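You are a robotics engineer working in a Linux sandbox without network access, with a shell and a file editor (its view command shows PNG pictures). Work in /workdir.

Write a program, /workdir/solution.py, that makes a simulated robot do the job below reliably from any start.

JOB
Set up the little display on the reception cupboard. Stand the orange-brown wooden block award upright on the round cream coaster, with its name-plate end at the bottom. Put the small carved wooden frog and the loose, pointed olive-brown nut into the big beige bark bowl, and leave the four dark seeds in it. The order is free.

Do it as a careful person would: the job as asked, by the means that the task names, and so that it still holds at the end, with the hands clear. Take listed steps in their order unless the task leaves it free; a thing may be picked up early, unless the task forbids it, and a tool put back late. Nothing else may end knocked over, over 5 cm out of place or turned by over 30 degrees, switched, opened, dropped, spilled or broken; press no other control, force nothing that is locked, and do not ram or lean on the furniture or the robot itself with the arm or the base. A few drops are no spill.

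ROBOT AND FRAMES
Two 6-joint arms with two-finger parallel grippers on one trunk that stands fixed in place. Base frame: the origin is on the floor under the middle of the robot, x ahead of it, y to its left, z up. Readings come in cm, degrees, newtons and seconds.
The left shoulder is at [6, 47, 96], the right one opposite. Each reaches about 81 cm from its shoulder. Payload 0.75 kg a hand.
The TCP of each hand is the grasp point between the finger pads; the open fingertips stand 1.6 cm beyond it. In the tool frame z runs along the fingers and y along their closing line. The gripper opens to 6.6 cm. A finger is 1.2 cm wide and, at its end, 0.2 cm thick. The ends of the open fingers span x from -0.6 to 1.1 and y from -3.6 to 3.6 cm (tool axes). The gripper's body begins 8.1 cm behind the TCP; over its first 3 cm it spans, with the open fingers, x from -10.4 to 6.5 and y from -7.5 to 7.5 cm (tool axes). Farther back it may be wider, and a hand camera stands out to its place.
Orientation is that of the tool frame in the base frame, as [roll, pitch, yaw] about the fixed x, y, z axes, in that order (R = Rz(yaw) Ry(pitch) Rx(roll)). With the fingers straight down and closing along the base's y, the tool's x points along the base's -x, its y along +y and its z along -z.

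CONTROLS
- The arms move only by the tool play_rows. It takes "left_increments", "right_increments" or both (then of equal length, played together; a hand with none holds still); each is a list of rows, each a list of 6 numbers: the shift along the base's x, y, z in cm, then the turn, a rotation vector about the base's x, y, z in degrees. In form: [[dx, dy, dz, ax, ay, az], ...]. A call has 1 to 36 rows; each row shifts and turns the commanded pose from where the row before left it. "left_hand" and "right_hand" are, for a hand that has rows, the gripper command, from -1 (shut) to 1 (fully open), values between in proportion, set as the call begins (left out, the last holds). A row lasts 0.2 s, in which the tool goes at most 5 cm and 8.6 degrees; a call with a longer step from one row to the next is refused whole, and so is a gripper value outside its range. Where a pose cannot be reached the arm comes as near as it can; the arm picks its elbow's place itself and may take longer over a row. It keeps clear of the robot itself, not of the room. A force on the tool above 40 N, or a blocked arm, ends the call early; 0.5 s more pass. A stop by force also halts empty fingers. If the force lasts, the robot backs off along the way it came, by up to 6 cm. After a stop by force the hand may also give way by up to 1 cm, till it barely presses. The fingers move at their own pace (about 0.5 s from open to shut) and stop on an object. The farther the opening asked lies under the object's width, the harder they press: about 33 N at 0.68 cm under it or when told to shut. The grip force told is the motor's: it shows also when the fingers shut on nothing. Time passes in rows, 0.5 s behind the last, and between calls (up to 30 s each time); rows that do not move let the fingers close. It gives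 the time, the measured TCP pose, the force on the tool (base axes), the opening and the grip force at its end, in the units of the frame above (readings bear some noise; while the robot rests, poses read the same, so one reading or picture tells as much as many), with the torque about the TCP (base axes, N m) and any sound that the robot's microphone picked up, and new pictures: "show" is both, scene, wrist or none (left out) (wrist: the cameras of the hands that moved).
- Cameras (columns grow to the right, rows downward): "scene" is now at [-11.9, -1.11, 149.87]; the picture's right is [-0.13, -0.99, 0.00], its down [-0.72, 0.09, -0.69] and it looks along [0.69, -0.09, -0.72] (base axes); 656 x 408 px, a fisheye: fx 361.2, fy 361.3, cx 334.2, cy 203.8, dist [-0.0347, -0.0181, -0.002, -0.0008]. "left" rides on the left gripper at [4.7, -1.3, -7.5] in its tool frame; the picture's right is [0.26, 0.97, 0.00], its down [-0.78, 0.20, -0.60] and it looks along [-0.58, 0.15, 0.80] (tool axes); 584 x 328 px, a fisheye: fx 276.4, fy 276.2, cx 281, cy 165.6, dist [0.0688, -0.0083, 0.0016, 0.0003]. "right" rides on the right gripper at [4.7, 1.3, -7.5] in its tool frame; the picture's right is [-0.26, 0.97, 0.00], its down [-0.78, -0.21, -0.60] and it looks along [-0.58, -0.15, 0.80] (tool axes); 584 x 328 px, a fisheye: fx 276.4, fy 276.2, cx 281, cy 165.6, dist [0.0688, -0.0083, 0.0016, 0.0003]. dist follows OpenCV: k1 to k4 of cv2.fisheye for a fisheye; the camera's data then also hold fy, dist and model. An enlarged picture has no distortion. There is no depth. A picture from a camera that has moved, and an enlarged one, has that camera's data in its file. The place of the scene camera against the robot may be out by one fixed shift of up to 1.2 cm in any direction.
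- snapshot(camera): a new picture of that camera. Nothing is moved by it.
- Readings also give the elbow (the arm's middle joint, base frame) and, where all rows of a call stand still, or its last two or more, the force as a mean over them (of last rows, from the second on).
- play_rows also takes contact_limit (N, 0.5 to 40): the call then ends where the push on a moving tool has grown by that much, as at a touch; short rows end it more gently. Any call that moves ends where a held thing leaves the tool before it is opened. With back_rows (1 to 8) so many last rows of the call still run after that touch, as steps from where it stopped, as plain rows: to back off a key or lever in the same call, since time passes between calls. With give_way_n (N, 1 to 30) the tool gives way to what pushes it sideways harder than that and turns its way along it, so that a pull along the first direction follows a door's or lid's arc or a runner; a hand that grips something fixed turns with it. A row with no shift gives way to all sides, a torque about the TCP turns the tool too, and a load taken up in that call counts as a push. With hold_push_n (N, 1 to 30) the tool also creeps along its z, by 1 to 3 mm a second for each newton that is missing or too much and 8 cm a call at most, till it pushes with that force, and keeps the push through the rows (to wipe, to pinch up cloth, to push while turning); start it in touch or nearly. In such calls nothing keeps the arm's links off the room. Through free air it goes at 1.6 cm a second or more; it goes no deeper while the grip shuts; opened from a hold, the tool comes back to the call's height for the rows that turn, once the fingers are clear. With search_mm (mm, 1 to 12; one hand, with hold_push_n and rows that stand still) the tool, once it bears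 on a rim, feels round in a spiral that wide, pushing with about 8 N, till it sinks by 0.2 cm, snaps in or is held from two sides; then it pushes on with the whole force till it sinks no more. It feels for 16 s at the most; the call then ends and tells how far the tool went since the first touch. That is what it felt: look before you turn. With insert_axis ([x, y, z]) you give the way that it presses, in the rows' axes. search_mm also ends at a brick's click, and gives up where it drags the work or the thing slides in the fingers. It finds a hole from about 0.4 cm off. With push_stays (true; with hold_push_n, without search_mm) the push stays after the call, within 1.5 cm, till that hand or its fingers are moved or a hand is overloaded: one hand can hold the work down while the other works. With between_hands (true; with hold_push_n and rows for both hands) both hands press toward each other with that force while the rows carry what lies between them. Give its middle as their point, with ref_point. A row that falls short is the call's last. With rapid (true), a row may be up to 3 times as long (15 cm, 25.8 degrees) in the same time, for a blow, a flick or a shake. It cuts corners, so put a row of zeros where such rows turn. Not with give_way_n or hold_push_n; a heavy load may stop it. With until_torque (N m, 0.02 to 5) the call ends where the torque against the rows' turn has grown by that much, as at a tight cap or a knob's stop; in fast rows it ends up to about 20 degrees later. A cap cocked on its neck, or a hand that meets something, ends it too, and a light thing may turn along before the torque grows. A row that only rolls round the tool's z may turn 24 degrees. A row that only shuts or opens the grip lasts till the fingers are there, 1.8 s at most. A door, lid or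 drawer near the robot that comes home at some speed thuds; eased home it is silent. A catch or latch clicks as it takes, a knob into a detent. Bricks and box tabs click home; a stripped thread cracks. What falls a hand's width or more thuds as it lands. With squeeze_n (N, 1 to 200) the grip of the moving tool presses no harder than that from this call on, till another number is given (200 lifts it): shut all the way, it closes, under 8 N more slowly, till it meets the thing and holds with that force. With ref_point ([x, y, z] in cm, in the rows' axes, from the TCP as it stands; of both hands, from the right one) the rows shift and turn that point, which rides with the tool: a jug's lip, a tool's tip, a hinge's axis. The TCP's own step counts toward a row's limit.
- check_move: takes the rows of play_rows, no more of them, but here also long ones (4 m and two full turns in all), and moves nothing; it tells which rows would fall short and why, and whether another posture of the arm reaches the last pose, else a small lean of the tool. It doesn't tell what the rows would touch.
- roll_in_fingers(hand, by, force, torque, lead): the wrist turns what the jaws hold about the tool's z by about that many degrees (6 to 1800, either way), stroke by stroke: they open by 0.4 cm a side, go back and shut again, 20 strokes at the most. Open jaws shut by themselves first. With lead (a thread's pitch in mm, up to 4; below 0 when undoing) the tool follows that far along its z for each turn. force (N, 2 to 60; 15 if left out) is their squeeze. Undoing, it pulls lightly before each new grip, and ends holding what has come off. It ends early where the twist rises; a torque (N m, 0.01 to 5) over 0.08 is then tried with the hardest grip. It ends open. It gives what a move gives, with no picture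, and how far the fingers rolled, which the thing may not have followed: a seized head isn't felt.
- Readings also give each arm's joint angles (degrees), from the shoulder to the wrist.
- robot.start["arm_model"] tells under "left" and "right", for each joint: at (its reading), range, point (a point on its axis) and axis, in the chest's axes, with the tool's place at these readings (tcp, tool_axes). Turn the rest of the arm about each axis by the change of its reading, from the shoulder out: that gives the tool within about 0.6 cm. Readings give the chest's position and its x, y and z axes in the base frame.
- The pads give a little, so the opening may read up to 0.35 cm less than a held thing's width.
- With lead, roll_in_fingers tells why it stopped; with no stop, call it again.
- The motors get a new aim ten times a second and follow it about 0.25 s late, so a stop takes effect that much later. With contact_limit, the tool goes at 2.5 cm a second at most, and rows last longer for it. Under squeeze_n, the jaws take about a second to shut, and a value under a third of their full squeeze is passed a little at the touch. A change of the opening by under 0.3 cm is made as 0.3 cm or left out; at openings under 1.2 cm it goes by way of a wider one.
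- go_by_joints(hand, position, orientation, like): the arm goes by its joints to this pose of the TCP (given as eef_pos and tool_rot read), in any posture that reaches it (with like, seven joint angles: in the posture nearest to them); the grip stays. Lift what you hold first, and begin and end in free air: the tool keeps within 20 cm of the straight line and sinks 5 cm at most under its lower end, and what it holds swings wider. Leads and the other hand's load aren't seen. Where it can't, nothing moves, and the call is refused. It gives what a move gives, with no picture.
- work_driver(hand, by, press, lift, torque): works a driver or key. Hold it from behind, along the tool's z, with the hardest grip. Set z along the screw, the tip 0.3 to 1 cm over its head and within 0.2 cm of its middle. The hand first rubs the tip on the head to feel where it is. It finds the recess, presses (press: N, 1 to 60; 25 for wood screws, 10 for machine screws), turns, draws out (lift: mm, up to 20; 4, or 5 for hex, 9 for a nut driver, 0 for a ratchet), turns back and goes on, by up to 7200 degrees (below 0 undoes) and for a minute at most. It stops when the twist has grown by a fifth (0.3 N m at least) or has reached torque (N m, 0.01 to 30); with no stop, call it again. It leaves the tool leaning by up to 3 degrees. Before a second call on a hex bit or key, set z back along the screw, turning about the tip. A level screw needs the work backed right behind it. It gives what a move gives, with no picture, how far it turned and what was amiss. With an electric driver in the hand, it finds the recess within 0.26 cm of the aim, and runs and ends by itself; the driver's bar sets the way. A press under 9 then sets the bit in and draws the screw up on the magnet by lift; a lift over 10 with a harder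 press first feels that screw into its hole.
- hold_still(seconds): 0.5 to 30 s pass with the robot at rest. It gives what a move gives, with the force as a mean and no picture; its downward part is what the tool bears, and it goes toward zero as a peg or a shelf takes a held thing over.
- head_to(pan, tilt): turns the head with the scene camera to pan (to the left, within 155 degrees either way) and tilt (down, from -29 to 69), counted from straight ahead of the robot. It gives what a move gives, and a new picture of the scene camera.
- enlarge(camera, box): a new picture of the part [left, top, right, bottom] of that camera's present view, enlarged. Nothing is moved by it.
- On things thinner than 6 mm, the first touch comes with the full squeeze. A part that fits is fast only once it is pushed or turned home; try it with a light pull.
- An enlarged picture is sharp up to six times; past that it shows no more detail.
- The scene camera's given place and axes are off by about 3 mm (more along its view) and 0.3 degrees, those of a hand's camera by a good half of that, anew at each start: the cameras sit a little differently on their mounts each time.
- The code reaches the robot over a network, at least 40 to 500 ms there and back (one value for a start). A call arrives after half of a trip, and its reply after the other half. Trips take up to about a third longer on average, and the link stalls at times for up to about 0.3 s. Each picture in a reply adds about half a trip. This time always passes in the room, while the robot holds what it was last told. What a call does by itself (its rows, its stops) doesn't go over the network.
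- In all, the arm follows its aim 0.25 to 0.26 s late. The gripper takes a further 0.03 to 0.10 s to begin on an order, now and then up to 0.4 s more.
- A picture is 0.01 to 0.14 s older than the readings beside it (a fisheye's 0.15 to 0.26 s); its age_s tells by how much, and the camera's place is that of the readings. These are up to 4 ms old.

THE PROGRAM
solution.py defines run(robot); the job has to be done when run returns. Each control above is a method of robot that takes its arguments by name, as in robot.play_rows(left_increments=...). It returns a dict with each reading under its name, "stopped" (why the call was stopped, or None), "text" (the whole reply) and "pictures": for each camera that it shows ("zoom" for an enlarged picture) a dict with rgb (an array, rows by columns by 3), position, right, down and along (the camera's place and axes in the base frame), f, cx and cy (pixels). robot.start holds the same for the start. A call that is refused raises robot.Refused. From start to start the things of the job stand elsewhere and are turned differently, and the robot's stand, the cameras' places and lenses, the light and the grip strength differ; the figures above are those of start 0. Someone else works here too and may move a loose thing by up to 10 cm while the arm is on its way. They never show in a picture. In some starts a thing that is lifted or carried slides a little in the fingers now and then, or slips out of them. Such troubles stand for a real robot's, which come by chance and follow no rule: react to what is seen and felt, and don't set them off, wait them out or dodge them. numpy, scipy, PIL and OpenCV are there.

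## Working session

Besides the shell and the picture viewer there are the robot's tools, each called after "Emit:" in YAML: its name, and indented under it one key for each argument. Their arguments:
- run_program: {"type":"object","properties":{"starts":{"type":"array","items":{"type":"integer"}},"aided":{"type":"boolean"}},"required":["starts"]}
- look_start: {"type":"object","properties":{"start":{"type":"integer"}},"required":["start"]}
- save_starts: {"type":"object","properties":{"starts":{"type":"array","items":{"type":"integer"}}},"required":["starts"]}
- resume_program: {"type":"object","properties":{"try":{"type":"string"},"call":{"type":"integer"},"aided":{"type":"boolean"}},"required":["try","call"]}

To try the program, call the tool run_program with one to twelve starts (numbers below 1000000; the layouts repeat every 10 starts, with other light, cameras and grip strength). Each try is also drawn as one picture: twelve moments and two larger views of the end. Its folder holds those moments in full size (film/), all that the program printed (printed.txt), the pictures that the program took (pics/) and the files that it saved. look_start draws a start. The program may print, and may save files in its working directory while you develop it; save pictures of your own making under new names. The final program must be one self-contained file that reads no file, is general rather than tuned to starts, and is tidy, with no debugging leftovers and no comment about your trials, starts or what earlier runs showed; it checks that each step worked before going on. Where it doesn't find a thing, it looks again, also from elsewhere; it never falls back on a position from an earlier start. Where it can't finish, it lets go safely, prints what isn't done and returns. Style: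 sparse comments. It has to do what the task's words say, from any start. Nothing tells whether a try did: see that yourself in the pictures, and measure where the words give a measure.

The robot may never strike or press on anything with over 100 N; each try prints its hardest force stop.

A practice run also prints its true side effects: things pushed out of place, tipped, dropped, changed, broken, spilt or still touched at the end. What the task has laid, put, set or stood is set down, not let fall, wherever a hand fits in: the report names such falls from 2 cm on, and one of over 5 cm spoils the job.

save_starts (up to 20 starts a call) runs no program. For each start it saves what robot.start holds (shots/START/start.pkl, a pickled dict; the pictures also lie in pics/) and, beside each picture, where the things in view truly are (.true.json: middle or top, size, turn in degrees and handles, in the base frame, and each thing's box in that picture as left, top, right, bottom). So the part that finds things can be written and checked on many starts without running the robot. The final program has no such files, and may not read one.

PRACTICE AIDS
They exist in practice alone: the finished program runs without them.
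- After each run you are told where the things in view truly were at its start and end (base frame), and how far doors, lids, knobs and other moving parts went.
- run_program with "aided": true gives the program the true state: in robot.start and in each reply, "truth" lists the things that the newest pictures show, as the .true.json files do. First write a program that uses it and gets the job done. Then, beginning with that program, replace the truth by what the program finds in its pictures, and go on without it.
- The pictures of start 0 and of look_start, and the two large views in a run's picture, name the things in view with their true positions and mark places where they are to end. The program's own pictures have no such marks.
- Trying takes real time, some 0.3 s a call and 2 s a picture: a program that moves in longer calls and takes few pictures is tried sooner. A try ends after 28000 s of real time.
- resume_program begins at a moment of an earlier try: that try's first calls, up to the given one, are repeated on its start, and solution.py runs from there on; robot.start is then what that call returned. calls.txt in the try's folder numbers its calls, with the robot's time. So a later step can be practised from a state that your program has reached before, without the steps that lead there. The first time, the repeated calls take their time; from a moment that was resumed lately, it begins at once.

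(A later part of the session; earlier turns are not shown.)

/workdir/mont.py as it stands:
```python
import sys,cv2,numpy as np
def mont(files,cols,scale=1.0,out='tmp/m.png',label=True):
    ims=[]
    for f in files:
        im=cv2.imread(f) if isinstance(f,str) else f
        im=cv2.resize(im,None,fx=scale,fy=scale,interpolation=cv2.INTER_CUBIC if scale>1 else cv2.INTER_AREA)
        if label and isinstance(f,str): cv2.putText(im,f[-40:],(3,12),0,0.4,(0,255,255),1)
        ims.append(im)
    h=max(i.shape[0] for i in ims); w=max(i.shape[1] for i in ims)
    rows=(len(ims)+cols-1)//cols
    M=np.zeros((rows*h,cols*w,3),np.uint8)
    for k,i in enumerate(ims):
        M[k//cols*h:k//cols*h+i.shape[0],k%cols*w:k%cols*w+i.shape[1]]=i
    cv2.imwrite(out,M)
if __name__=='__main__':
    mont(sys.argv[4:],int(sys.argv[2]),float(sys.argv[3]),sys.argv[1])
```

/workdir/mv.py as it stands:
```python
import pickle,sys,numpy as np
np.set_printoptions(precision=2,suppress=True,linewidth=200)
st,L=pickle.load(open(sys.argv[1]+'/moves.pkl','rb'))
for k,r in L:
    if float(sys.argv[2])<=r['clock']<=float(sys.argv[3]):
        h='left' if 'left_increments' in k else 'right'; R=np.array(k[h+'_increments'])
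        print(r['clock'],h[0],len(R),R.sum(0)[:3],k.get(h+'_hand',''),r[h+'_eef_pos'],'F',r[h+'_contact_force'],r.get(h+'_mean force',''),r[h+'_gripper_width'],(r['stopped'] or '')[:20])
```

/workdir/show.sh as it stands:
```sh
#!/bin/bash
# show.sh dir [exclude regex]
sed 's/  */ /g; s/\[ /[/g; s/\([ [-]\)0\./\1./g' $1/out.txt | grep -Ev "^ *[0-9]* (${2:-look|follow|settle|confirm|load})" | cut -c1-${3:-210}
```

View /workdir/runs/020_start67/film.png

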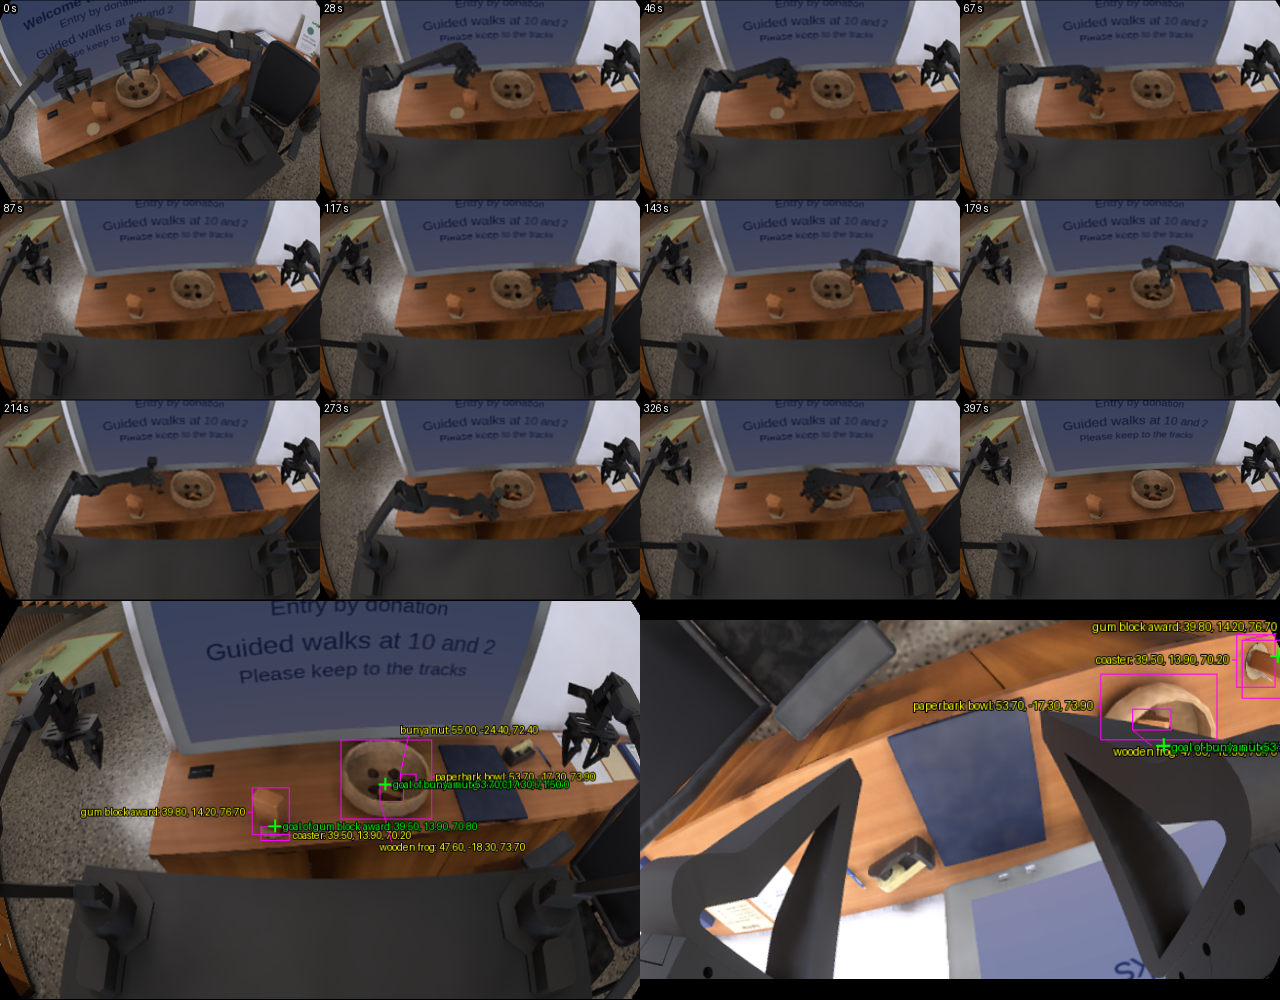

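Emit:
run_program:
  starts: [65,66,68,69,70,77,73,72]

```text
start 65: the program ran to its end; ended at 299 s after 170 calls; force stops 0; side effects: none; picture: runs/021_start65/film.png
truly, at the start (base frame, cm): gum block award middle [46.3, 3.2, 76.2], turned 117.0 degrees; coaster middle [47.5, 23.5, 70.2], turned -159.0 degrees; wooden frog middle [44.0, -30.1, 72.5], turned -44.0 degrees; paperbark bowl middle [57.2, -20.9, 73.9], turned -135.0 degrees; bunya nut middle [53.6, 6.8, 71.2], turned -100.0 degrees; black bean seed middle [54.0, -17.7, 72.5], turned 75.0 degrees; black bean seed middle [54.0, -24.1, 72.5], turned -135.0 degrees; black bean seed middle [60.4, -17.7, 72.5], turned 5.0 degrees; black bean seed middle [60.4, -24.1, 72.5], turned -65.0 degrees
truly, at the end (base frame, cm): gum block award middle [47.3, 23.5, 76.7], turned 118.0 degrees; coaster middle [47.6, 23.5, 70.2], turned -159.0 degrees; wooden frog middle [58.4, -27.6, 73.7], turned -42.0 degrees; paperbark bowl middle [57.2, -20.9, 73.9], turned -135.0 degrees; bunya nut middle [49.4, -20.2, 72.4], turned -92.0 degrees
truly, parts that move: map cupboard door turns from 0 (shut) to 100 (open) degrees: 0 at the start, 0 to 0 on the way, 0 at the end; leaflet cupboard door turns from 0 (shut) to 100 (open) degrees: 0 at the start, 0 to 0 on the way, 0 at the end; screen standby key slides from 0 (shut) to 3 (open) mm: -0 at the start, -0 to -0 on the way, -0 at the end; screen next key slides from 0 (shut) to 3 (open) mm: -0 at the start, -0 to -0 on the way, -0 at the end

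start 66: the program ran to its end; ended at 286 s after 165 calls; force stops 0; side effects: none; picture: runs/021_start66/film.png
truly, at the start (base frame, cm): gum block award middle [37.8, 2.3, 76.2], turned 52.0 degrees; coaster middle [40.0, 21.2, 70.2], turned -132.0 degrees; wooden frog middle [44.4, -34.9, 72.5], turned -135.0 degrees; paperbark bowl middle [53.6, -17.3, 73.9], turned -135.0 degrees; bunya nut middle [51.5, 9.2, 71.2], turned 21.0 degrees; black bean seed middle [50.5, -20.5, 72.5], turned -135.0 degrees; black bean seed middle [50.5, -14.1, 72.5], turned 75.0 degrees; black bean seed middle [56.8, -20.5, 72.5], turned -65.0 degrees; black bean seed middle [56.8, -14.2, 72.5], turned 5.0 degrees; screen standby key middle [66.6, -44.4, 81.8], slid to -0.0 (shut 0.0, open 0.3)
truly, at the end (base frame, cm): gum block award middle [39.8, 21.0, 76.7], turned 52.0 degrees; coaster middle [40.1, 21.2, 70.2], turned -132.0 degrees; wooden frog middle [47.5, -17.1, 73.7], turned 177.0 degrees; paperbark bowl middle [53.7, -17.3, 73.9], turned -135.0 degrees; bunya nut middle [53.0, -24.3, 72.4], turned 7.0 degrees
truly, parts that move: screen standby key slides from 0 (shut) to 3 (open) mm: -0 at the start, -0 to -0 on the way, -0 at the end; map cupboard door turns from 0 (shut) to 100 (open) degrees: 0 at the start, 0 to 0 on the way, 0 at the end; leaflet cupboard door turns from 0 (shut) to 100 (open) degrees: 0 at the start, 0 to 0 on the way, 0 at the end; screen next key slides from 0 (shut) to 3 (open) mm: -0 at the start, -0 to -0 on the way, -0 at the end

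start 68: the program ran to its end; ended at 277 s after 163 calls; force stops 0; side effects: none; picture: runs/021_start68/film.png
truly, at the start (base frame, cm): gum block award middle [47.9, 5.1, 76.2], turned 55.0 degrees; coaster middle [45.5, 19.9, 70.2], turned -93.0 degrees; wooden frog middle [47.9, -38.5, 72.5], turned -135.0 degrees; paperbark bowl middle [57.2, -20.9, 73.9], turned -135.0 degrees; bunya nut middle [58.0, 9.9, 71.2], turned -70.0 degrees; black bean seed middle [54.0, -24.0, 72.5], turned -135.0 degrees; black bean seed middle [54.0, -17.7, 72.5], turned 75.0 degrees; black bean seed middle [60.4, -24.1, 72.5], turned -65.0 degrees; black bean seed middle [60.4, -17.7, 72.5], turned 5.0 degrees
truly, at the end (base frame, cm): gum block award middle [45.5, 20.1, 76.7], turned 55.0 degrees; coaster middle [45.6, 19.9, 70.2], turned -93.0 degrees; wooden frog middle [50.8, -20.8, 73.7], turned 177.0 degrees; paperbark bowl middle [57.2, -20.9, 73.9], turned -135.0 degrees; bunya nut middle [57.4, -27.8, 72.4], turned 169.0 degrees
truly, parts that move: map cupboard door turns from 0 (shut) to 100 (open) degrees: 0 at the start, 0 to 0 on the way, 0 at the end; leaflet cupboard door turns from 0 (shut) to 100 (open) degrees: 0 at the start, 0 to 0 on the way, 0 at the end; screen standby key slides from 0 (shut) to 3 (open) mm: -0 at the start, -0 to -0 on the way, -0 at the end; screen next key slides from 0 (shut) to 3 (open) mm: -0 at the start, -0 to -0 on the way, -0 at the end

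start 69: the program ran to its end; ended at 256 s after 157 calls; force stops 0; side effects: coaster tipped; gum block award tipped; coaster was pushed out of place; picture: runs/021_start69/film.png
truly, at the start (base frame, cm): gum block award middle [48.7, 8.0, 76.2], turned -7.0 degrees; coaster middle [44.8, 28.9, 70.2], turned 13.0 degrees; wooden frog middle [51.5, -34.9, 72.5], turned -135.0 degrees; paperbark bowl middle [60.7, -17.3, 73.9], turned -135.0 degrees; bunya nut middle [60.8, 11.8, 71.2], turned 27.0 degrees; black bean seed middle [57.5, -14.1, 72.5], turned 75.0 degrees; black bean seed middle [57.5, -20.5, 72.5], turned -135.0 degrees; black bean seed middle [63.9, -14.2, 72.5], turned 5.0 degrees; black bean seed middle [63.9, -20.5, 72.5], turned -65.0 degrees
truly, at the end (base frame, cm):

start 70: the program ran to its end; ended at 415 s after 219 calls; force stops 0; side effects: none; picture: runs/021_start70/film.png
truly, at the start (base frame, cm): gum block award middle [49.7, 2.5, 76.2], turned -140.0 degrees; coaster middle [49.2, 26.3, 70.2], turned -100.0 degrees; wooden frog middle [43.9, -26.0, 72.5], turned 128.0 degrees; paperbark bowl middle [57.2, -13.8, 73.9], turned -135.0 degrees; bunya nut middle [57.2, 19.0, 71.2], turned -95.0 degrees; black bean seed middle [54.0, -17.0, 72.5], turned -135.0 degrees; black bean seed middle [54.0, -10.6, 72.5], turned 75.0 degrees; black bean seed middle [60.4, -17.0, 72.5], turned -65.0 degrees; black bean seed middle [60.4, -10.6, 72.5], turned 5.0 degrees
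truly, at the end (base frame, cm): gum block award middle [49.5, 26.2, 76.7], turned -142.0 degrees; coaster middle [49.2, 26.2, 70.2], turned -100.0 degrees; wooden frog middle [57.4, -20.4, 73.7], turned 141.0 degrees; paperbark bowl middle [57.2, -13.8, 73.9], turned -135.0 degrees; bunya nut middle [56.1, -6.5, 72.4], turned -52.0 degrees
truly, parts that move: map cupboard door turns from 0 (shut) to 100 (open) degrees: 0 at the start, 0 to 0 on the way, 0 at the end; leaflet cupboard door turns from 0 (shut) to 100 (open) degrees: 0 at the start, 0 to 0 on the way, 0 at the end; screen standby key slides from 0 (shut) to 3 (open) mm: -0 at the start, -0 to -0 on the way, -0 at the end; screen next key slides from 0 (shut) to 3 (open) mm: -0 at the start, -0 to -0 on the way, -0 at the end

start 77: the program ran to its end; ended at 218 s after 118 calls; force stops 0; side effects: none; picture: runs/021_start77/film.png
truly, at the start (base frame, cm): gum block award middle [44.2, 6.2, 76.2], turned 65.0 degrees; coaster middle [39.5, 13.9, 70.2], turned -52.0 degrees; wooden frog middle [41.6, -33.3, 72.5], turned 36.0 degrees; paperbark bowl middle [53.6, -17.3, 73.9], turned -135.0 degrees; bunya nut middle [55.6, 7.0, 71.2], turned 11.0 degrees; black bean seed middle [50.5, -20.5, 72.5], turned -135.0 degrees; black bean seed middle [50.5, -14.1, 72.5], turned 75.0 degrees; black bean seed middle [56.8, -20.5, 72.5], turned -65.0 degrees; black bean seed middle [56.8, -14.2, 72.5], turned 5.0 degrees
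truly, at the end (base frame, cm): gum block award middle [39.6, 14.0, 76.7], turned 65.0 degrees; coaster middle [39.6, 13.9, 70.2], turned -52.0 degrees; wooden frog middle [47.5, -17.4, 73.7], turned -178.0 degrees; paperbark bowl middle [53.6, -17.3, 73.9], turned -135.0 degrees; bunya nut middle [57.4, 9.6, 71.2], turned 7.0 degrees
truly, parts that move: screen standby key slides from 0 (shut) to 3 (open) mm: -0 at the start, -0 to -0 on the way, -0 at the end; screen next key slides from 0 (shut) to 3 (open) mm: -0 at the start, -0 to -0 on the way, -0 at the end; leaflet cupboard door turns from 0 (shut) to 100 (open) degrees: 0 at the start, 0 to 0 on the way, 0 at the end

start 73: the program ran to its end; ended at 289 s after 173 calls; force stops 0; side effects: none; picture: runs/021_start73/film.png
truly, at the start (base frame, cm): gum block award middle [42.5, -2.2, 76.2], turned 29.0 degrees; coaster middle [45.9, 26.7, 70.2], turned -127.0 degrees; wooden frog middle [41.7, -31.3, 72.5], turned -94.0 degrees; paperbark bowl middle [53.6, -17.3, 73.9], turned -135.0 degrees; bunya nut middle [48.9, 11.3, 71.2], turned -77.0 degrees; black bean seed middle [50.4, -20.5, 72.5], turned -135.0 degrees; black bean seed middle [50.5, -14.1, 72.5], turned 75.0 degrees; black bean seed middle [56.8, -20.5, 72.5], turned -65.0 degrees; black bean seed middle [56.8, -14.2, 72.5], turned 5.0 degrees; screen standby key middle [66.6, -44.4, 81.8], slid to -0.0 (shut 0.0, open 0.3); document folder middle [56.4, -50.6, 70.6], turned -87.0 degrees
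truly, at the end (base frame, cm): gum block award middle [45.4, 26.5, 76.7], turned 27.0 degrees; coaster middle [45.9, 26.6, 70.2], turned -127.0 degrees; wooden frog middle [53.5, -23.7, 73.7], turned -95.0 degrees; paperbark bowl middle [53.6, -17.3, 73.9], turned -135.0 degrees; bunya nut middle [53.8, -9.6, 72.4], turned -171.0 degrees
truly, parts that move: screen standby key slides from 0 (shut) to 3 (open) mm: -0 at the start, -0 to -0 on the way, -0 at the end; map cupboard door turns from 0 (shut) to 100 (open) degrees: 0 at the start, 0 to 0 on the way, 0 at the end; leaflet cupboard door turns from 0 (shut) to 100 (open) degrees: 0 at the start, 0 to 0 on the way, 0 at the end; screen next key slides from 0 (shut) to 3 (open) mm: -0 at the start, -0 to -0 on the way, -0 at the end

start 72: the program ran to its end; ended at 443 s after 218 calls; force stops 0; side effects: none; picture: runs/021_start72/film.png
truly, at the start (base frame, cm): gum block award middle [42.9, 4.0, 76.2], turned 2.0 degrees; coaster middle [44.1, 26.7, 70.2], turned -21.0 degrees; wooden frog middle [44.4, -34.9, 72.5], turned -135.0 degrees; paperbark bowl middle [53.6, -17.3, 73.9], turned -135.0 degrees; bunya nut middle [55.7, 22.4, 71.2], turned 50.0 degrees; black bean seed middle [50.5, -14.1, 72.5], turned 75.0 degrees; black bean seed middle [50.5, -20.5, 72.5], turned -135.0 degrees; black bean seed middle [56.8, -14.2, 72.5], turned 5.0 degrees; black bean seed middle [56.8, -20.5, 72.5], turned -65.0 degrees
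truly, at the end (base frame, cm): gum block award middle [44.5, 26.8, 76.7], turned 2.0 degrees; coaster middle [44.2, 26.7, 70.2], turned -22.0 degrees; wooden frog middle [47.6, -16.7, 73.7], turned -52.0 degrees; paperbark bowl middle [53.7, -17.3, 73.9], turned -135.0 degrees; bunya nut middle [52.8, -9.4, 72.4], turned 151.0 degrees
truly, parts that move: map cupboard door turns from 0 (shut) to 100 (open) degrees: 0 at the start, 0 to 0 on the way, 0 at the end; leaflet cupboard door turns from 0 (shut) to 100 (open) degrees: 0 at the start, 0 to 0 on the way, 0 at the end; screen standby key slides from 0 (shut) to 3 (open) mm: -0 at the start, -0 to -0 on the way, -0 at the end; screen next key slides from 0 (shut) to 3 (open) mm: -0 at the start, -0 to -0 on the way, -0 at the end
```

```bash
cd /workdir; ./show.sh runs/021_start69 'XXX' 190 | head -70; cat runs/021_start69/printed.txt; echo; ./show.sh runs/021_start77 'follow|load|settle' 190 | tail -32
```

```text
 5 SURVEY t=8 cupboard [40.4 -. 70. ] y6 s0.92 | bowl [59.6 -17.6 73.9] y-0 s0.86 | award [47.5 7.5 76.3] y175 s0.80 | coaster [43.7 28.3 70.3] y0 s0.98 | frog [50.5 -35.1 72.5] y-134 s0.75 
 5 PLAN left award coaster c0.0 g0.0 lean-8 tilt0 o6.6 [43.7 28.3 76.8]
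 7 follow l 3.5 err [-.2 .1 -1.2] [1.1 1.2 -.3] dq [-.2 1.2 .2 .2 .3 .1]
 8 look l sc0.78 n1 d [-.8 -.9 .1] [-3.9 1.7 1.1] cal [.3 -.1 . -4.1 -.8 -.3 -.3 .2 -. ]
 10 look l sc0.77 n1 d [-.4 . .1] [. -.8 -.4] cal [-.1 -.2 .1 -3.6 -1.3 -.4 -.6 .5 -. ]
 10 confirm award [47.7 7.5 76.3] y173 s0.61 ('award', .61) moved [.2 -. -. ]
 12 look l sc0.74 n1 d [.1 .1 -. ] [-. .2 .1] cal [. -.2 .1 -3.7 -1.3 -.4 -.6 .5 -. ]
 12 confirm award [47.8 7.5 76.3] y173 s0.61 ('award', .61) moved [. -. .]
 18 shut 3.97 hand moved [. -. .]
 20 SLID award d [.5 .1 2. ] [-.1 .9 .4] w 3.97 at [47.7 7.3 76.2] sc0.77
 21 follow l .9 err [-.2 .3 -1.1] [.8 .6 .1] dq [-. .7 .8 .1 -.5 -.2]
 24 load award d [-. . .] [. -.6 .2] w 3.97 at [47.5 11.6 78.6] sc0.78
 26 load award d [. . .] [-. -. -.] w 3.97 at [47. 15.5 78.6] sc0.80
 27 STOP 46.3 stopped in row 5 (left hand): the held thing left the tool; the commanded pose is now the 
 27 the award slipped out of the fingers
 30 follow l 3.5 err [.1 -.3 1.1] [-.7 -1.2 -. ] dq [-.2 -.4 -1.8 -.7 1. -.2]
 32 SURVEY t=54 coaster [40.1 33.1 70.3] y0 s0.97 | award [51.9 25.9 72. ] y154 s0.82 tilt90 seeds 4 [('b', .86), ('c', .01), ('f', .75), ('n', .83)]
 32 PLAN left nut right c2.5 g1.1 lean-32 tilt0 o5.7 [46.2 2.6 71.2]
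 34 follow l 3.5 err [-.5 .4 -1.7] [.9 1.6 -.2] dq [.3 1.5 .3 -.2 .2 .6]
 35 look l sc0.70 n1 d [-.1 .3 . ] [-.1 -.4 .6] cal [.3 -.2 .3 -3.8 -1.8 -.2 -.9 .5 . ]
 35 confirm nut [59.5 11.4 71.2] y117 s0.77 ('nut', .77) moved [-.1 . -. ]
 37 look l sc0.65 n1 d [. -. .] [. -. -.1] cal [.3 -.2 .3 -3.9 -1.8 -.2 -.9 .5 . ]
 37 confirm nut [59.6 11.3 71.2] y113 s0.79 ('nut', .79) moved [.1 -.1 -. ]
 42 shut 2.65 hand moved [-. -. .]
 44 load nut d [-.1 -. .1] [1.8 2.1 4.7] w 2.65 at [59.7 11.1 73.3] sc0.85
 46 load nut d [-. . -.] [. -. .] w 2.65 at [55.2 8.2 73.4] sc0.80
 48 load nut d [-.1 . -. ] [-1.1 -.1 1. ] w 2.65 at [50.4 5.3 73.1] sc0.75
 50 load nut d [-. . -.] [. -. -.] w 2.65 at [46.4 2.6 73. ] sc0.78
 51 load nut d [-. -. .1] [.7 .3 .3] w 2.65 at [46.4 2.5 72.9] sc0.78
 51 look l sc0.67 n1 d [-.1 . -.2] [.5 -.1 -.2] cal [.2 -.1 .4 -3.6 -2. -.4 -.9 .5 . ]
 61 lower [.1 -.2 -.9] calls 4 base z 69.85
 66 look l sc0.76 n1 d [-.2 -.3 .2] [-.4 .5 .5] cal [.2 -.2 .5 -3.7 -2. -.5 -1. .5 .1]
 66 confirm nut [46.2 2.7 71.2] y77 s0.71 ('nut', .71) moved [. . -.]
 67 follow l 3.5 err [.4 -.6 1.4] [1.6 -.3 -1.2] dq [-2.9 .8 -3.2 1.7 2.1 -1.6]
 69 SURVEY t=112 seeds 4 [('b', .86), ('a', .79), ('c', .97), ('f', .75), ('n', .89), ('n', .87)]
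 69 PLAN right nut bowl c1.5 g0.7 lean-32 tilt0 o5.4 [59.6 -10.6 72.4]
 71 follow r 3.5 err [-.6 -. -1. ] [-1.3 .2 .2] dq [.7 -.3 2.3 -1.1 -1.3 .6]
 72 look r sc0.71 n1 d [-.6 .2 .2] [-.6 -.4 2.6] cal [.7 -.2 . -.7 .1 -1.7 -.3 -.1 . ]
 74 look r sc0.66 n1 d [-.4 .2 -.1] [-.3 .3 -.1] cal [1.1 -.2 .1 -1.3 -.1 -.9 -.5 -.1 .1]
 74 confirm nut [46.6 3. 71.2] y75 s0.78 ('nut', .78) moved [.4 .3 -. ]
 76 look r sc0.69 n1 d [-.2 -.1 -. ] [. -.1 . ] cal [1.2 -.2 .2 -1.3 -.3 -.8 -.6 -.3 .1]
 76 confirm nut [46.6 3. 71.2] y74 s0.73 ('nut', .73) moved [. . -.]
 81 shut 2.62 hand moved [-.1 .2 -. ]
 84 load nut d [.1 -.1 -.2] [4.2 -2.4 -4. ] w 2.62 at [46.6 2.9 73.7] sc0.77
 86 load nut d [. -. .] [1.3 -1.1 -1.4] w 2.62 at [50.3 -1.3 78. ] sc0.78
 88 load nut d [-. -. .] [-. . -.] w 2.62 at [55.3 -5.5 81.9] sc0.86
 90 load nut d [-. . -.] [-. -. .] w 2.62 at [59.5 -10.6 80.8] sc0.82
 93 load nut d [. -. .] [.7 -.8 -.4] w 2.62 at [59.5 -10.7 80.8] sc0.83
 93 look r sc0.74 n1 d [. -.2 -.1] [-.5 -.1 .3] cal [1.1 -.1 .2 -1.4 -.2 -1. -.7 -.2 .1]
 99 lower [.2 .1 -.7] calls 3 base z 71.28
104 look r sc0.69 n1 d [-. .2 .1] [-. -.8 -.1] cal [1.1 -.2 .3 -1.8 -.7 -1. -1. -.1 .1]
104 WEAK nut [59.2 -10.5 72.4] y54 s0.41 ('nut', .41) moved [-.4 . . ]
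105 follow r 3.5 err [.3 .2 1.5] [.1 -1.6 .2] dq [.3 -.2 -2.8 .4 1.4 .1]
107 SURVEY t=180 seeds 4 [('b', .86), ('a', .85), ('c', .97), ('f', .75)]
107 PLAN right frog bowl c1.5 g0.0 lean0 tilt0 o5.1 [53.1 -17.6 73.7]
109 follow r 3.5 err [-.3 -.2 -1.1] [-.4 1.5 . ] dq [-.1 1.3 .1 -.1 .2 -.1]
110 look r sc0.74 n1 d [-. -. -.] [.3 -.1 .6] cal [1.1 -.2 .4 -1.7 -.9 -1.4 -1. -.2 .1]
110 confirm frog [50.5 -35. 72.5] y-134 s0.77 ('frog', .77) moved [. . -.]
112 look r sc0.71 n1 d [-. . -.1] [-.1 .2 .2] cal [1.1 -.2 .4 -1.7 -1. -1.6 -1. -.2 .1]
112 confirm frog [50.5 -35. 72.5] y-135 s0.81 ('frog', .81) moved [. -. -.]
117 shut 2.29 hand moved [. . -.]
119 load frog d [-. -.1 -.1] [. -.1 -.4] w 2.29 at [50.4 -35. 74.9] sc0.32
121 load frog d [. -. .1] [.2 -. -.2] w 2.29 at [56.6 -35. 76.3] sc0.36
123 load frog d [-. . .] [.2 -.1 .1] w 2.29 at [56.5 -34.8 81.6] sc0.40
125 load frog d [. -. -.1] [.2 .2 -.1] w 2.29 at [55.2 -28.8 82.2] sc0.36
127 load frog d [. -. -.] [. -. .] w 2.29 at [54.1 -23.5 82. ] sc0.41
129 load frog d [-. -. .] [.3 -.1 -.1] w 2.29 at [53.2 -17.6 81.9] sc0.36
132 load frog d [-. -. -.] [.1 .7 -. ] w 2.29 at [53.2 -17.7 82. ] sc0.35
132 look r sc0.74 n5 d [-.2 . -. ] [.2 -. -.1] cal [1.1 -.1 .4 -1.6 -1.1 -1.7 -1.1 -.3 .1]
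137 lower [.1 .1 -. ] calls 2 base z 72.07

 47 confirm frog [42.5 -32.4 72.5] y-143 s0.68 ('frog', .68) moved [.8 .6 . ]
 49 look r sc0.73 n1 d [.2 -. -.1] [. -.2 -.2] cal [.2 .1 . 1.7 -.7 -2.1 . -.1 -.1]
 49 confirm frog [42.5 -32.4 72.5] y-143 s0.75 ('frog', .75) moved [-. -. .]
 54 shut 2.3 hand moved [.1 -.1 . ]
 56 SLID frog d [.6 -. .2] [5.1 .2 179.7] w 2.3 at [42.2 -32.8 74.9] sc0.76
 71 look r sc0.85 n5 d [-.1 -.3 .1] [-.2 .4 -.2] cal [.1 . -. 1.8 -.4 -2. .1 -.1 -. ]
 76 look r sc0.82 n5 d [-.1 -.1 .1] [.3 .5 -.1] cal [-. -. -.1 2.2 -.1 -2.3 .1 -.2 -. ]
 85 lower [.2 .2 -.9] calls 4 base z 71.17
 90 look r sc0.80 n1 d [.2 -.2 -. ] [-.1 .1 .2] cal [-.2 -. -.1 2.4 . -2.6 .2 -.2 -. ]
 90 confirm frog [47.3 -17.1 73.7] y-178 s0.79 ('frog', .79) moved [.3 -. -. ]
 93 SURVEY t=173 seeds 4 [('b', .91), ('a', .81), ('c', .28), ('n', .93), ('n', .0)]
 93 SHOVE nut [55.6 7. 71.2] y-99 s0.64 from [55.4 11.1 72.6] to [54.3 4.7 72.6] z [.5 -.1 -.8]
 95 look l sc0.70 n1 d [. -.2 .1] [-. -.3 -. ] cal [.5 -.1 -.1 -1.9 .8 1.1 .3 . . ]
 95 confirm nut [55.6 7. 71.2] y-101 s0.76 ('nut', .76) moved [.1 . . ]
 95 SHOVE nut [55.6 7. 71.2] y-101 s0.76 from [54.1 3.2 72.6] to [55.2 9.6 72.6] z [.5 -.1 -.8]
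 96 shut .0 hand moved [. -.1 . ]
106 SURVEY t=202 nut [57.5 9.6 71.2] y-97 s0.86 seeds 4 [('b', .91), ('a', .81), ('c', .28)]
106 the nut can neither be taken nor pushed free
108 SURVEY t=202 seeds 4 [('b', .91), ('a', .8), ('c', .27), ('n', .85)]
108 the nut can neither be taken nor pushed free
110 SURVEY t=202 seeds 4 [('b', .91), ('a', .81), ('c', .27), ('n', .87)]
110 the nut can neither be taken nor pushed free
112 SURVEY t=202 seeds 4 [('b', .91), ('a', .81), ('c', .28), ('n', .87)]
112 the nut can neither be taken nor pushed free
114 SURVEY t=202 seeds 4 [('b', .91), ('a', .81), ('c', .28), ('n', .87)]
114 the nut can neither be taken nor pushed free
116 SURVEY t=202 seeds 4 [('b', .91), ('a', .81), ('c', .28), ('n', .85)]
116 the nut can neither be taken nor pushed free
118 SURVEY t=202 seeds 4 [('b', .91), ('a', .81), ('c', .27), ('n', .87)]
118 the nut can neither be taken nor pushed free
118 not done: nut
118 END clock 202 cpu 57
```

View /workdir/runs/021_start69/film.png

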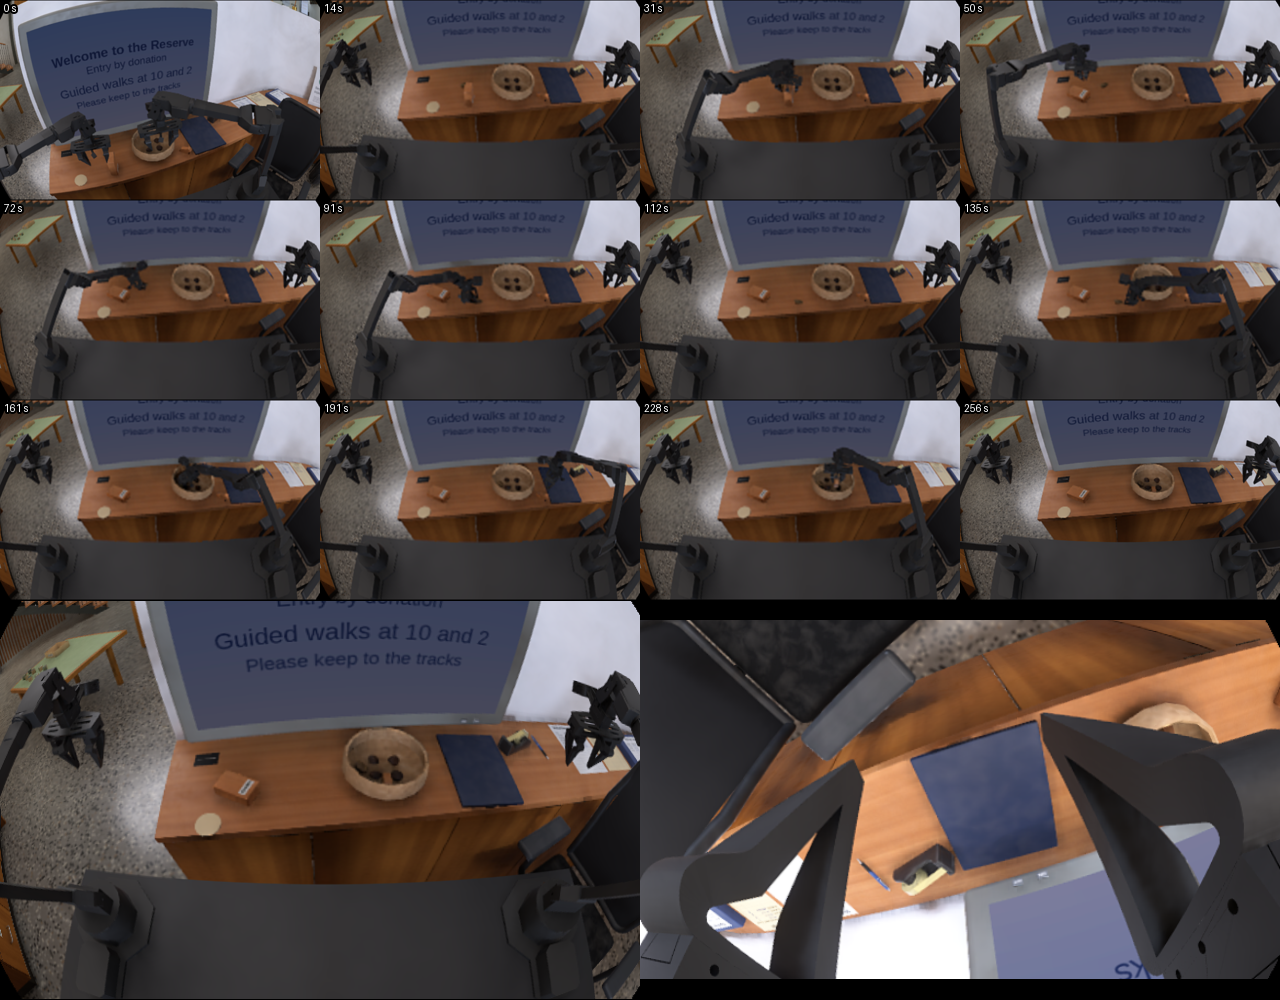

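```bash
cd /workdir; grep -H "SLID award\|award slipped" runs/*/out.txt | sed 's/  */ /g; s/runs.//; s/.out.txt//' | cut -c1-170; echo; grep -Hc "PLAN . *.* award" runs/0{1[4-9],2*}_*/out.txt | awk -F: '{s+=$2;n++}END{print s,n}'; ./show.sh runs/018_start0 'look|confirm|settle' 150 | grep -n "award\|lower" | head -40; python3 mv.py runs/021_start69 33 50; grep -H "slipped" runs/*/out.txt | sed 's/  */ /g; s/runs.//; s/.out.txt//' | cut -c1-100
```

```text
012_start0: 53 the award slipped out of the fingers
012_start2: 58 the award slipped out of the fingers
013_start0: 21 SLID award d [ 2.2 -0. 2.9] [ 0. 1.9 -0.3] w 3.94 at [50. 1.8 75.9] sc0.49 true [49.4, 2.1, 76.3] 1
014_start25: 19 SLID award d [1.1 0.1 1.7] [0.1 1.8 0.2] w 3.98 at [46.5 4.1 76.4] sc0.71 true [46.3, 3.6, 76.3] 0
014_start25: 22 SLID award d [0.7 0. 1.7] [0. 0.9 0.2] w 3.98 at [43.7 7.7 76.1] sc0.64 true [43.5, 7.4, 76.3] 1
017_start30: 58 SLID award d [0.3 0.6 3.5] [ 0.1 -1.5 0. ] w 4.0 at [49.6 6.7 75.9] sc0.32 true [49.5, 6.3, 76.4] 7
017_start30: 92 SLID award d [-0.2 -0.1 1.5] [ 0.5 -0. -0.1] w 3.97 at [45.6 9.9 76.2] sc0.75 true [45.6, 9.8, 76.4] 0
017_start33: 18 SLID award d [0.6 0.1 2. ] [-0. 1.2 0. ] w 4.04 at [42.3 -2.5 76.3] sc0.67 true [42.5, -2.4, 76.3] 2
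017_start33: 58 SLID award d [ 1. 0. -0.5] [-0.1 7.4 0.3] w 3.98 at [38.6 8.3 79.1] sc0.69 true [39.8, 8.6, 78.6] 0
017_start33: 62 SLID award d [-1.2 -0.1 0.8] [ 0.1 -9.5 -0.3] w 3.98 at [41.3 14.3 77.9] sc0.67 true [41.6, 14.2, 78.0] 3
017_start38: 33 SLID award d [-0.1 0. 0.8] [-0. -0. 0.] w 4.05 at [45.3 20.2 77.7] sc0.77 true [45.6, 20.1, 78.7] 5
018_start0: 23 SLID award d [ 1.3 -0. 1.7] [0. 1.5 0.1] w 3.94 at [47.6 3.5 76.4] sc0.83 true [47.6, 4.4, 76.3] 0
018_start0: 96 SLID award d [ 0.1 -0.1 1.2] [ 0.3 -0.1 -0. ] w 3.94 at [45. 7.8 76.8] sc0.78 true [44.8, 8.3, 77.0] 1
018_start0: 99 SLID award d [ 0.8 -0. 3.4] [ 0.2 3.9 -0.2] w 3.98 at [44.5 11. 75.9] sc0.58 true [44.4, 11.4, 76.3] 2
018_start33: 19 SLID award d [0.6 0.1 1.8] [-0. -1.3 -0.1] w 4.04 at [42. -2.2 76.1] sc0.69 true [42.2, -2.1, 76.3] 2
018_start38: 24 SLID award d [ 0.2 -0. -1.3] [-0.1 0.2 0.6] w 4.02 at [45.5 12.5 79.9] sc0.77 true [46.0, 12.4, 78.7] 2
018_start38: 26 SLID award d [-0.2 0. 1.5] [-0. 0. 0.] w 4.02 at [45. 13.4 77.3] sc0.77 true [45.6, 13.5, 77.6] 3
019_start48: 22 SLID award d [-0.1 0.1 2. ] [ 0.2 0.9 -0. ] w 4.03 at [47.2 4.3 75.9] sc0.71 true [47.8, 5.1, 76.3] 2
021_start65: 21 SLID award d [0.7 0. 2.7] [-0. -1.7 -0.1] w 4.03 at [47.2 3.3 76.1] sc0.79
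021_start69: 20 SLID award d [0.5 0.1 2. ] [-0.1 0.9 0.4] w 3.97 at [47.7 7.3 76.2] sc0.77
021_start69: 27 the award slipped out of the fingers

54 50
1: 5 SURVEY t=8 cupboard [38.9 . 70. ] y6 s0.79 | bowl [57.1 -14.6 73.9] y-0 s0.74 | award [49.9 1.7 76.2] y39 s0.79 | coaster [49.3 25.7 70.3] y0 s0.98
2: 5 PLAN right award left c1.0 g0.7 lean-32 tilt0 o6.6 [44.1 7.6 76.3]
6: 21 load award d [. -.1 -. ] [-.2 .1 -.5] w 3.94 at [49.8 1.2 78.2] sc0.89 true [49.8, 2.1, 78.2] 1
7: 23 SLID award d [1.3 -. 1.7] [. 1.5 .1] w 3.94 at [47.6 3.5 76.4] sc0.83 true [47.6, 4.4, 76.3] 0
8: 27 load award d [.1 -. -. ] [-. .3 -. ] w 3.94 at [45.8 5.5 78.6] sc0.80 true [45.9, 6.4, 78.6] 2
9: 29 load award d [-.2 . .2] [.1 -.4 .1] w 3.94 at [44.3 7.6 77.5] sc0.70 true [44.3, 8.3, 77.6] 2
10: 30 load award d [-. -. .] [.1 . . ] w 3.94 at [44.3 7.6 77.5] sc0.70 true [44.3, 8.3, 77.6] 2
11: 36 lower [-. . -.1] calls 2 base z 70.83
24: 75 lower [.2 .1 -.4] calls 3 base z 70.24
27: 83 PLAN left award coaster c0.1 g0.0 lean0 tilt0 o6.6 [49.3 25.7 76.8]
30: 96 SLID award d [.1 -.1 1.2] [.3 -.1 -. ] w 3.94 at [45. 7.8 76.8] sc0.78 true [44.8, 8.3, 77.0] 1
32: 99 SLID award d [.8 -. 3.4] [.2 3.9 -.2] w 3.98 at [44.5 11. 75.9] sc0.58 true [44.4, 11.4, 76.3] 2
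34:103 load award d [.2 -. -.2] [.1 1.1 -.2] w 3.98 at [43.8 9.8 78.2] sc0.67 true [43.7, 10.4, 78.4] 4
35:104 load award d [.1 -. -.1] [.1 -.1 -.2] w 3.98 at [43.7 9.7 78.3] sc0.71 true [43.7, 10.4, 78.4] 4
36:109 lower [.2 -. -.7] calls 3 base z 70.19
39:117 PLAN left award coaster c0.1 g0.0 lean0 tilt0 o6.6 [49.3 25.7 76.8]
42:129 load award d [. -. .] [.1 -.1 .1] w 3.94 at [44.1 10.7 78.1] sc0.80 true [44.0, 11.5, 78.1] 1
43:131 load award d [. -. .] [. . .] w 3.94 at [44.1 14.7 78.5] sc0.81 true [43.9, 15.6, 78.5] 1
44:133 load award d [. . -.] [-. -. .] w 3.94 at [45.1 18.5 78.2] sc0.83 true [45.0, 19.4, 78.2] 0
45:135 load award d [-. . .] [-. . .3] w 3.94 at [46.4 22.6 78.1] sc0.86 true [46.3, 23.5, 78.1] 1
46:137 load award d [. . .] [. -. -.] w 3.94 at [49.3 25.6 78.2] sc0.92 true [49.1, 26.5, 78.2] 0
47:140 load award d [. . .] [. . -.] w 3.94 at [49.3 25.6 78.2] sc0.91 true [49.1, 26.5, 78.2] 0
48:146 lower [.2 -.1 -.9] calls 4 base z 70.55
63:190 lower [. -.2 -1.3] calls 4 base z 69.65
74:225 lower [.3 .2 -.1] calls 2 base z 71.79
86:263 lower [.1 .1 -.5] calls 3 base z 71.67
33.6 l 2 [0. 0. 0.] -1.0 [48.99, 7.98, 79.42] F [-19.2, 17.8, 4.1] [-18.28, 17.21, 4.02] 3.97 
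36.0 l 6 [ 0.41 -0.38  4.42]  [49.21, 7.79, 81.38] F [-1.6, 2.8, -9.1]  3.97 
38.1 l 6 [-0.02  0.06  2.  ]  [48.99, 8.1, 82.31] F [-1.4, 1.1, -12.5]  3.97 
39.5 l 4 [-0.07 -0.04  1.13]  [49.09, 8.07, 83.43] F [-1.1, 0.9, -13.0]  3.97 
41.6 l 7 [-0.17  4.22 -0.43]  [48.91, 11.99, 83.75] F [21.6, -20.6, -7.5]  3.97 
43.9 l 7 [-0.55  3.97 -0.39]  [48.37, 15.91, 83.74] F [19.2, -16.4, -7.8]  3.97 
46.3 l 6 [-0.72  3.27 -0.38]  [47.99, 18.98, 84.38] F [1.8, -1.0, -0.3]  0.0 stopped in row 5 (le
47.5 l 2 [0. 0. 0.] -0.6363636363636364 [48.01, 19.0, 84.38] F [1.0, -0.6, 1.1] [0.86, -0.56, 0.49] 1.2 
012_start0: 53 the award slipped out of the fingers
012_start2: 58 the award slipped out of the fingers
012_start2:270 the frog slipped out of the fingers
012_start7:151 the frog slipped out of the fingers
013_start0:219 the frog slipped out of the fingers
014_start23:141 the frog slipped out of the fingers
015_start23: 50 the frog slipped out of the fingers
015_start23: 83 the frog slipped out of the fingers
016_start23: 33 the frog slipped out of the fingers
017_start30:191 the nut slipped out of the fingers
017_start31:112 the nut slipped out of the fingers
017_start31:137 the frog slipped out of the fingers
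017_start33:188 the frog slipped out of the fingers
017_start35:132 the frog slipped out of the fingers
017_start35:159 the frog slipped out of the fingers
017_start37:101 the nut slipped out of the fingers
017_start37:189 the frog slipped out of the fingers
017_start37:212 the frog slipped out of the fingers
017_start37:270 the frog slipped out of the fingers
017_start38:107 the nut slipped out of the fingers
019_start47:142 the nut slipped out of the fingers
021_start69: 27 the award slipped out of the fingers
```

```bash
cd /workdir; python3 mont.py tmp/m.png 3 1 runs/021_start69/v0{12_look,20_load,24_load,26_load}.jpg runs/021_start77/v{095_look,106_head0}.jpg
```

```text
(no output)
```

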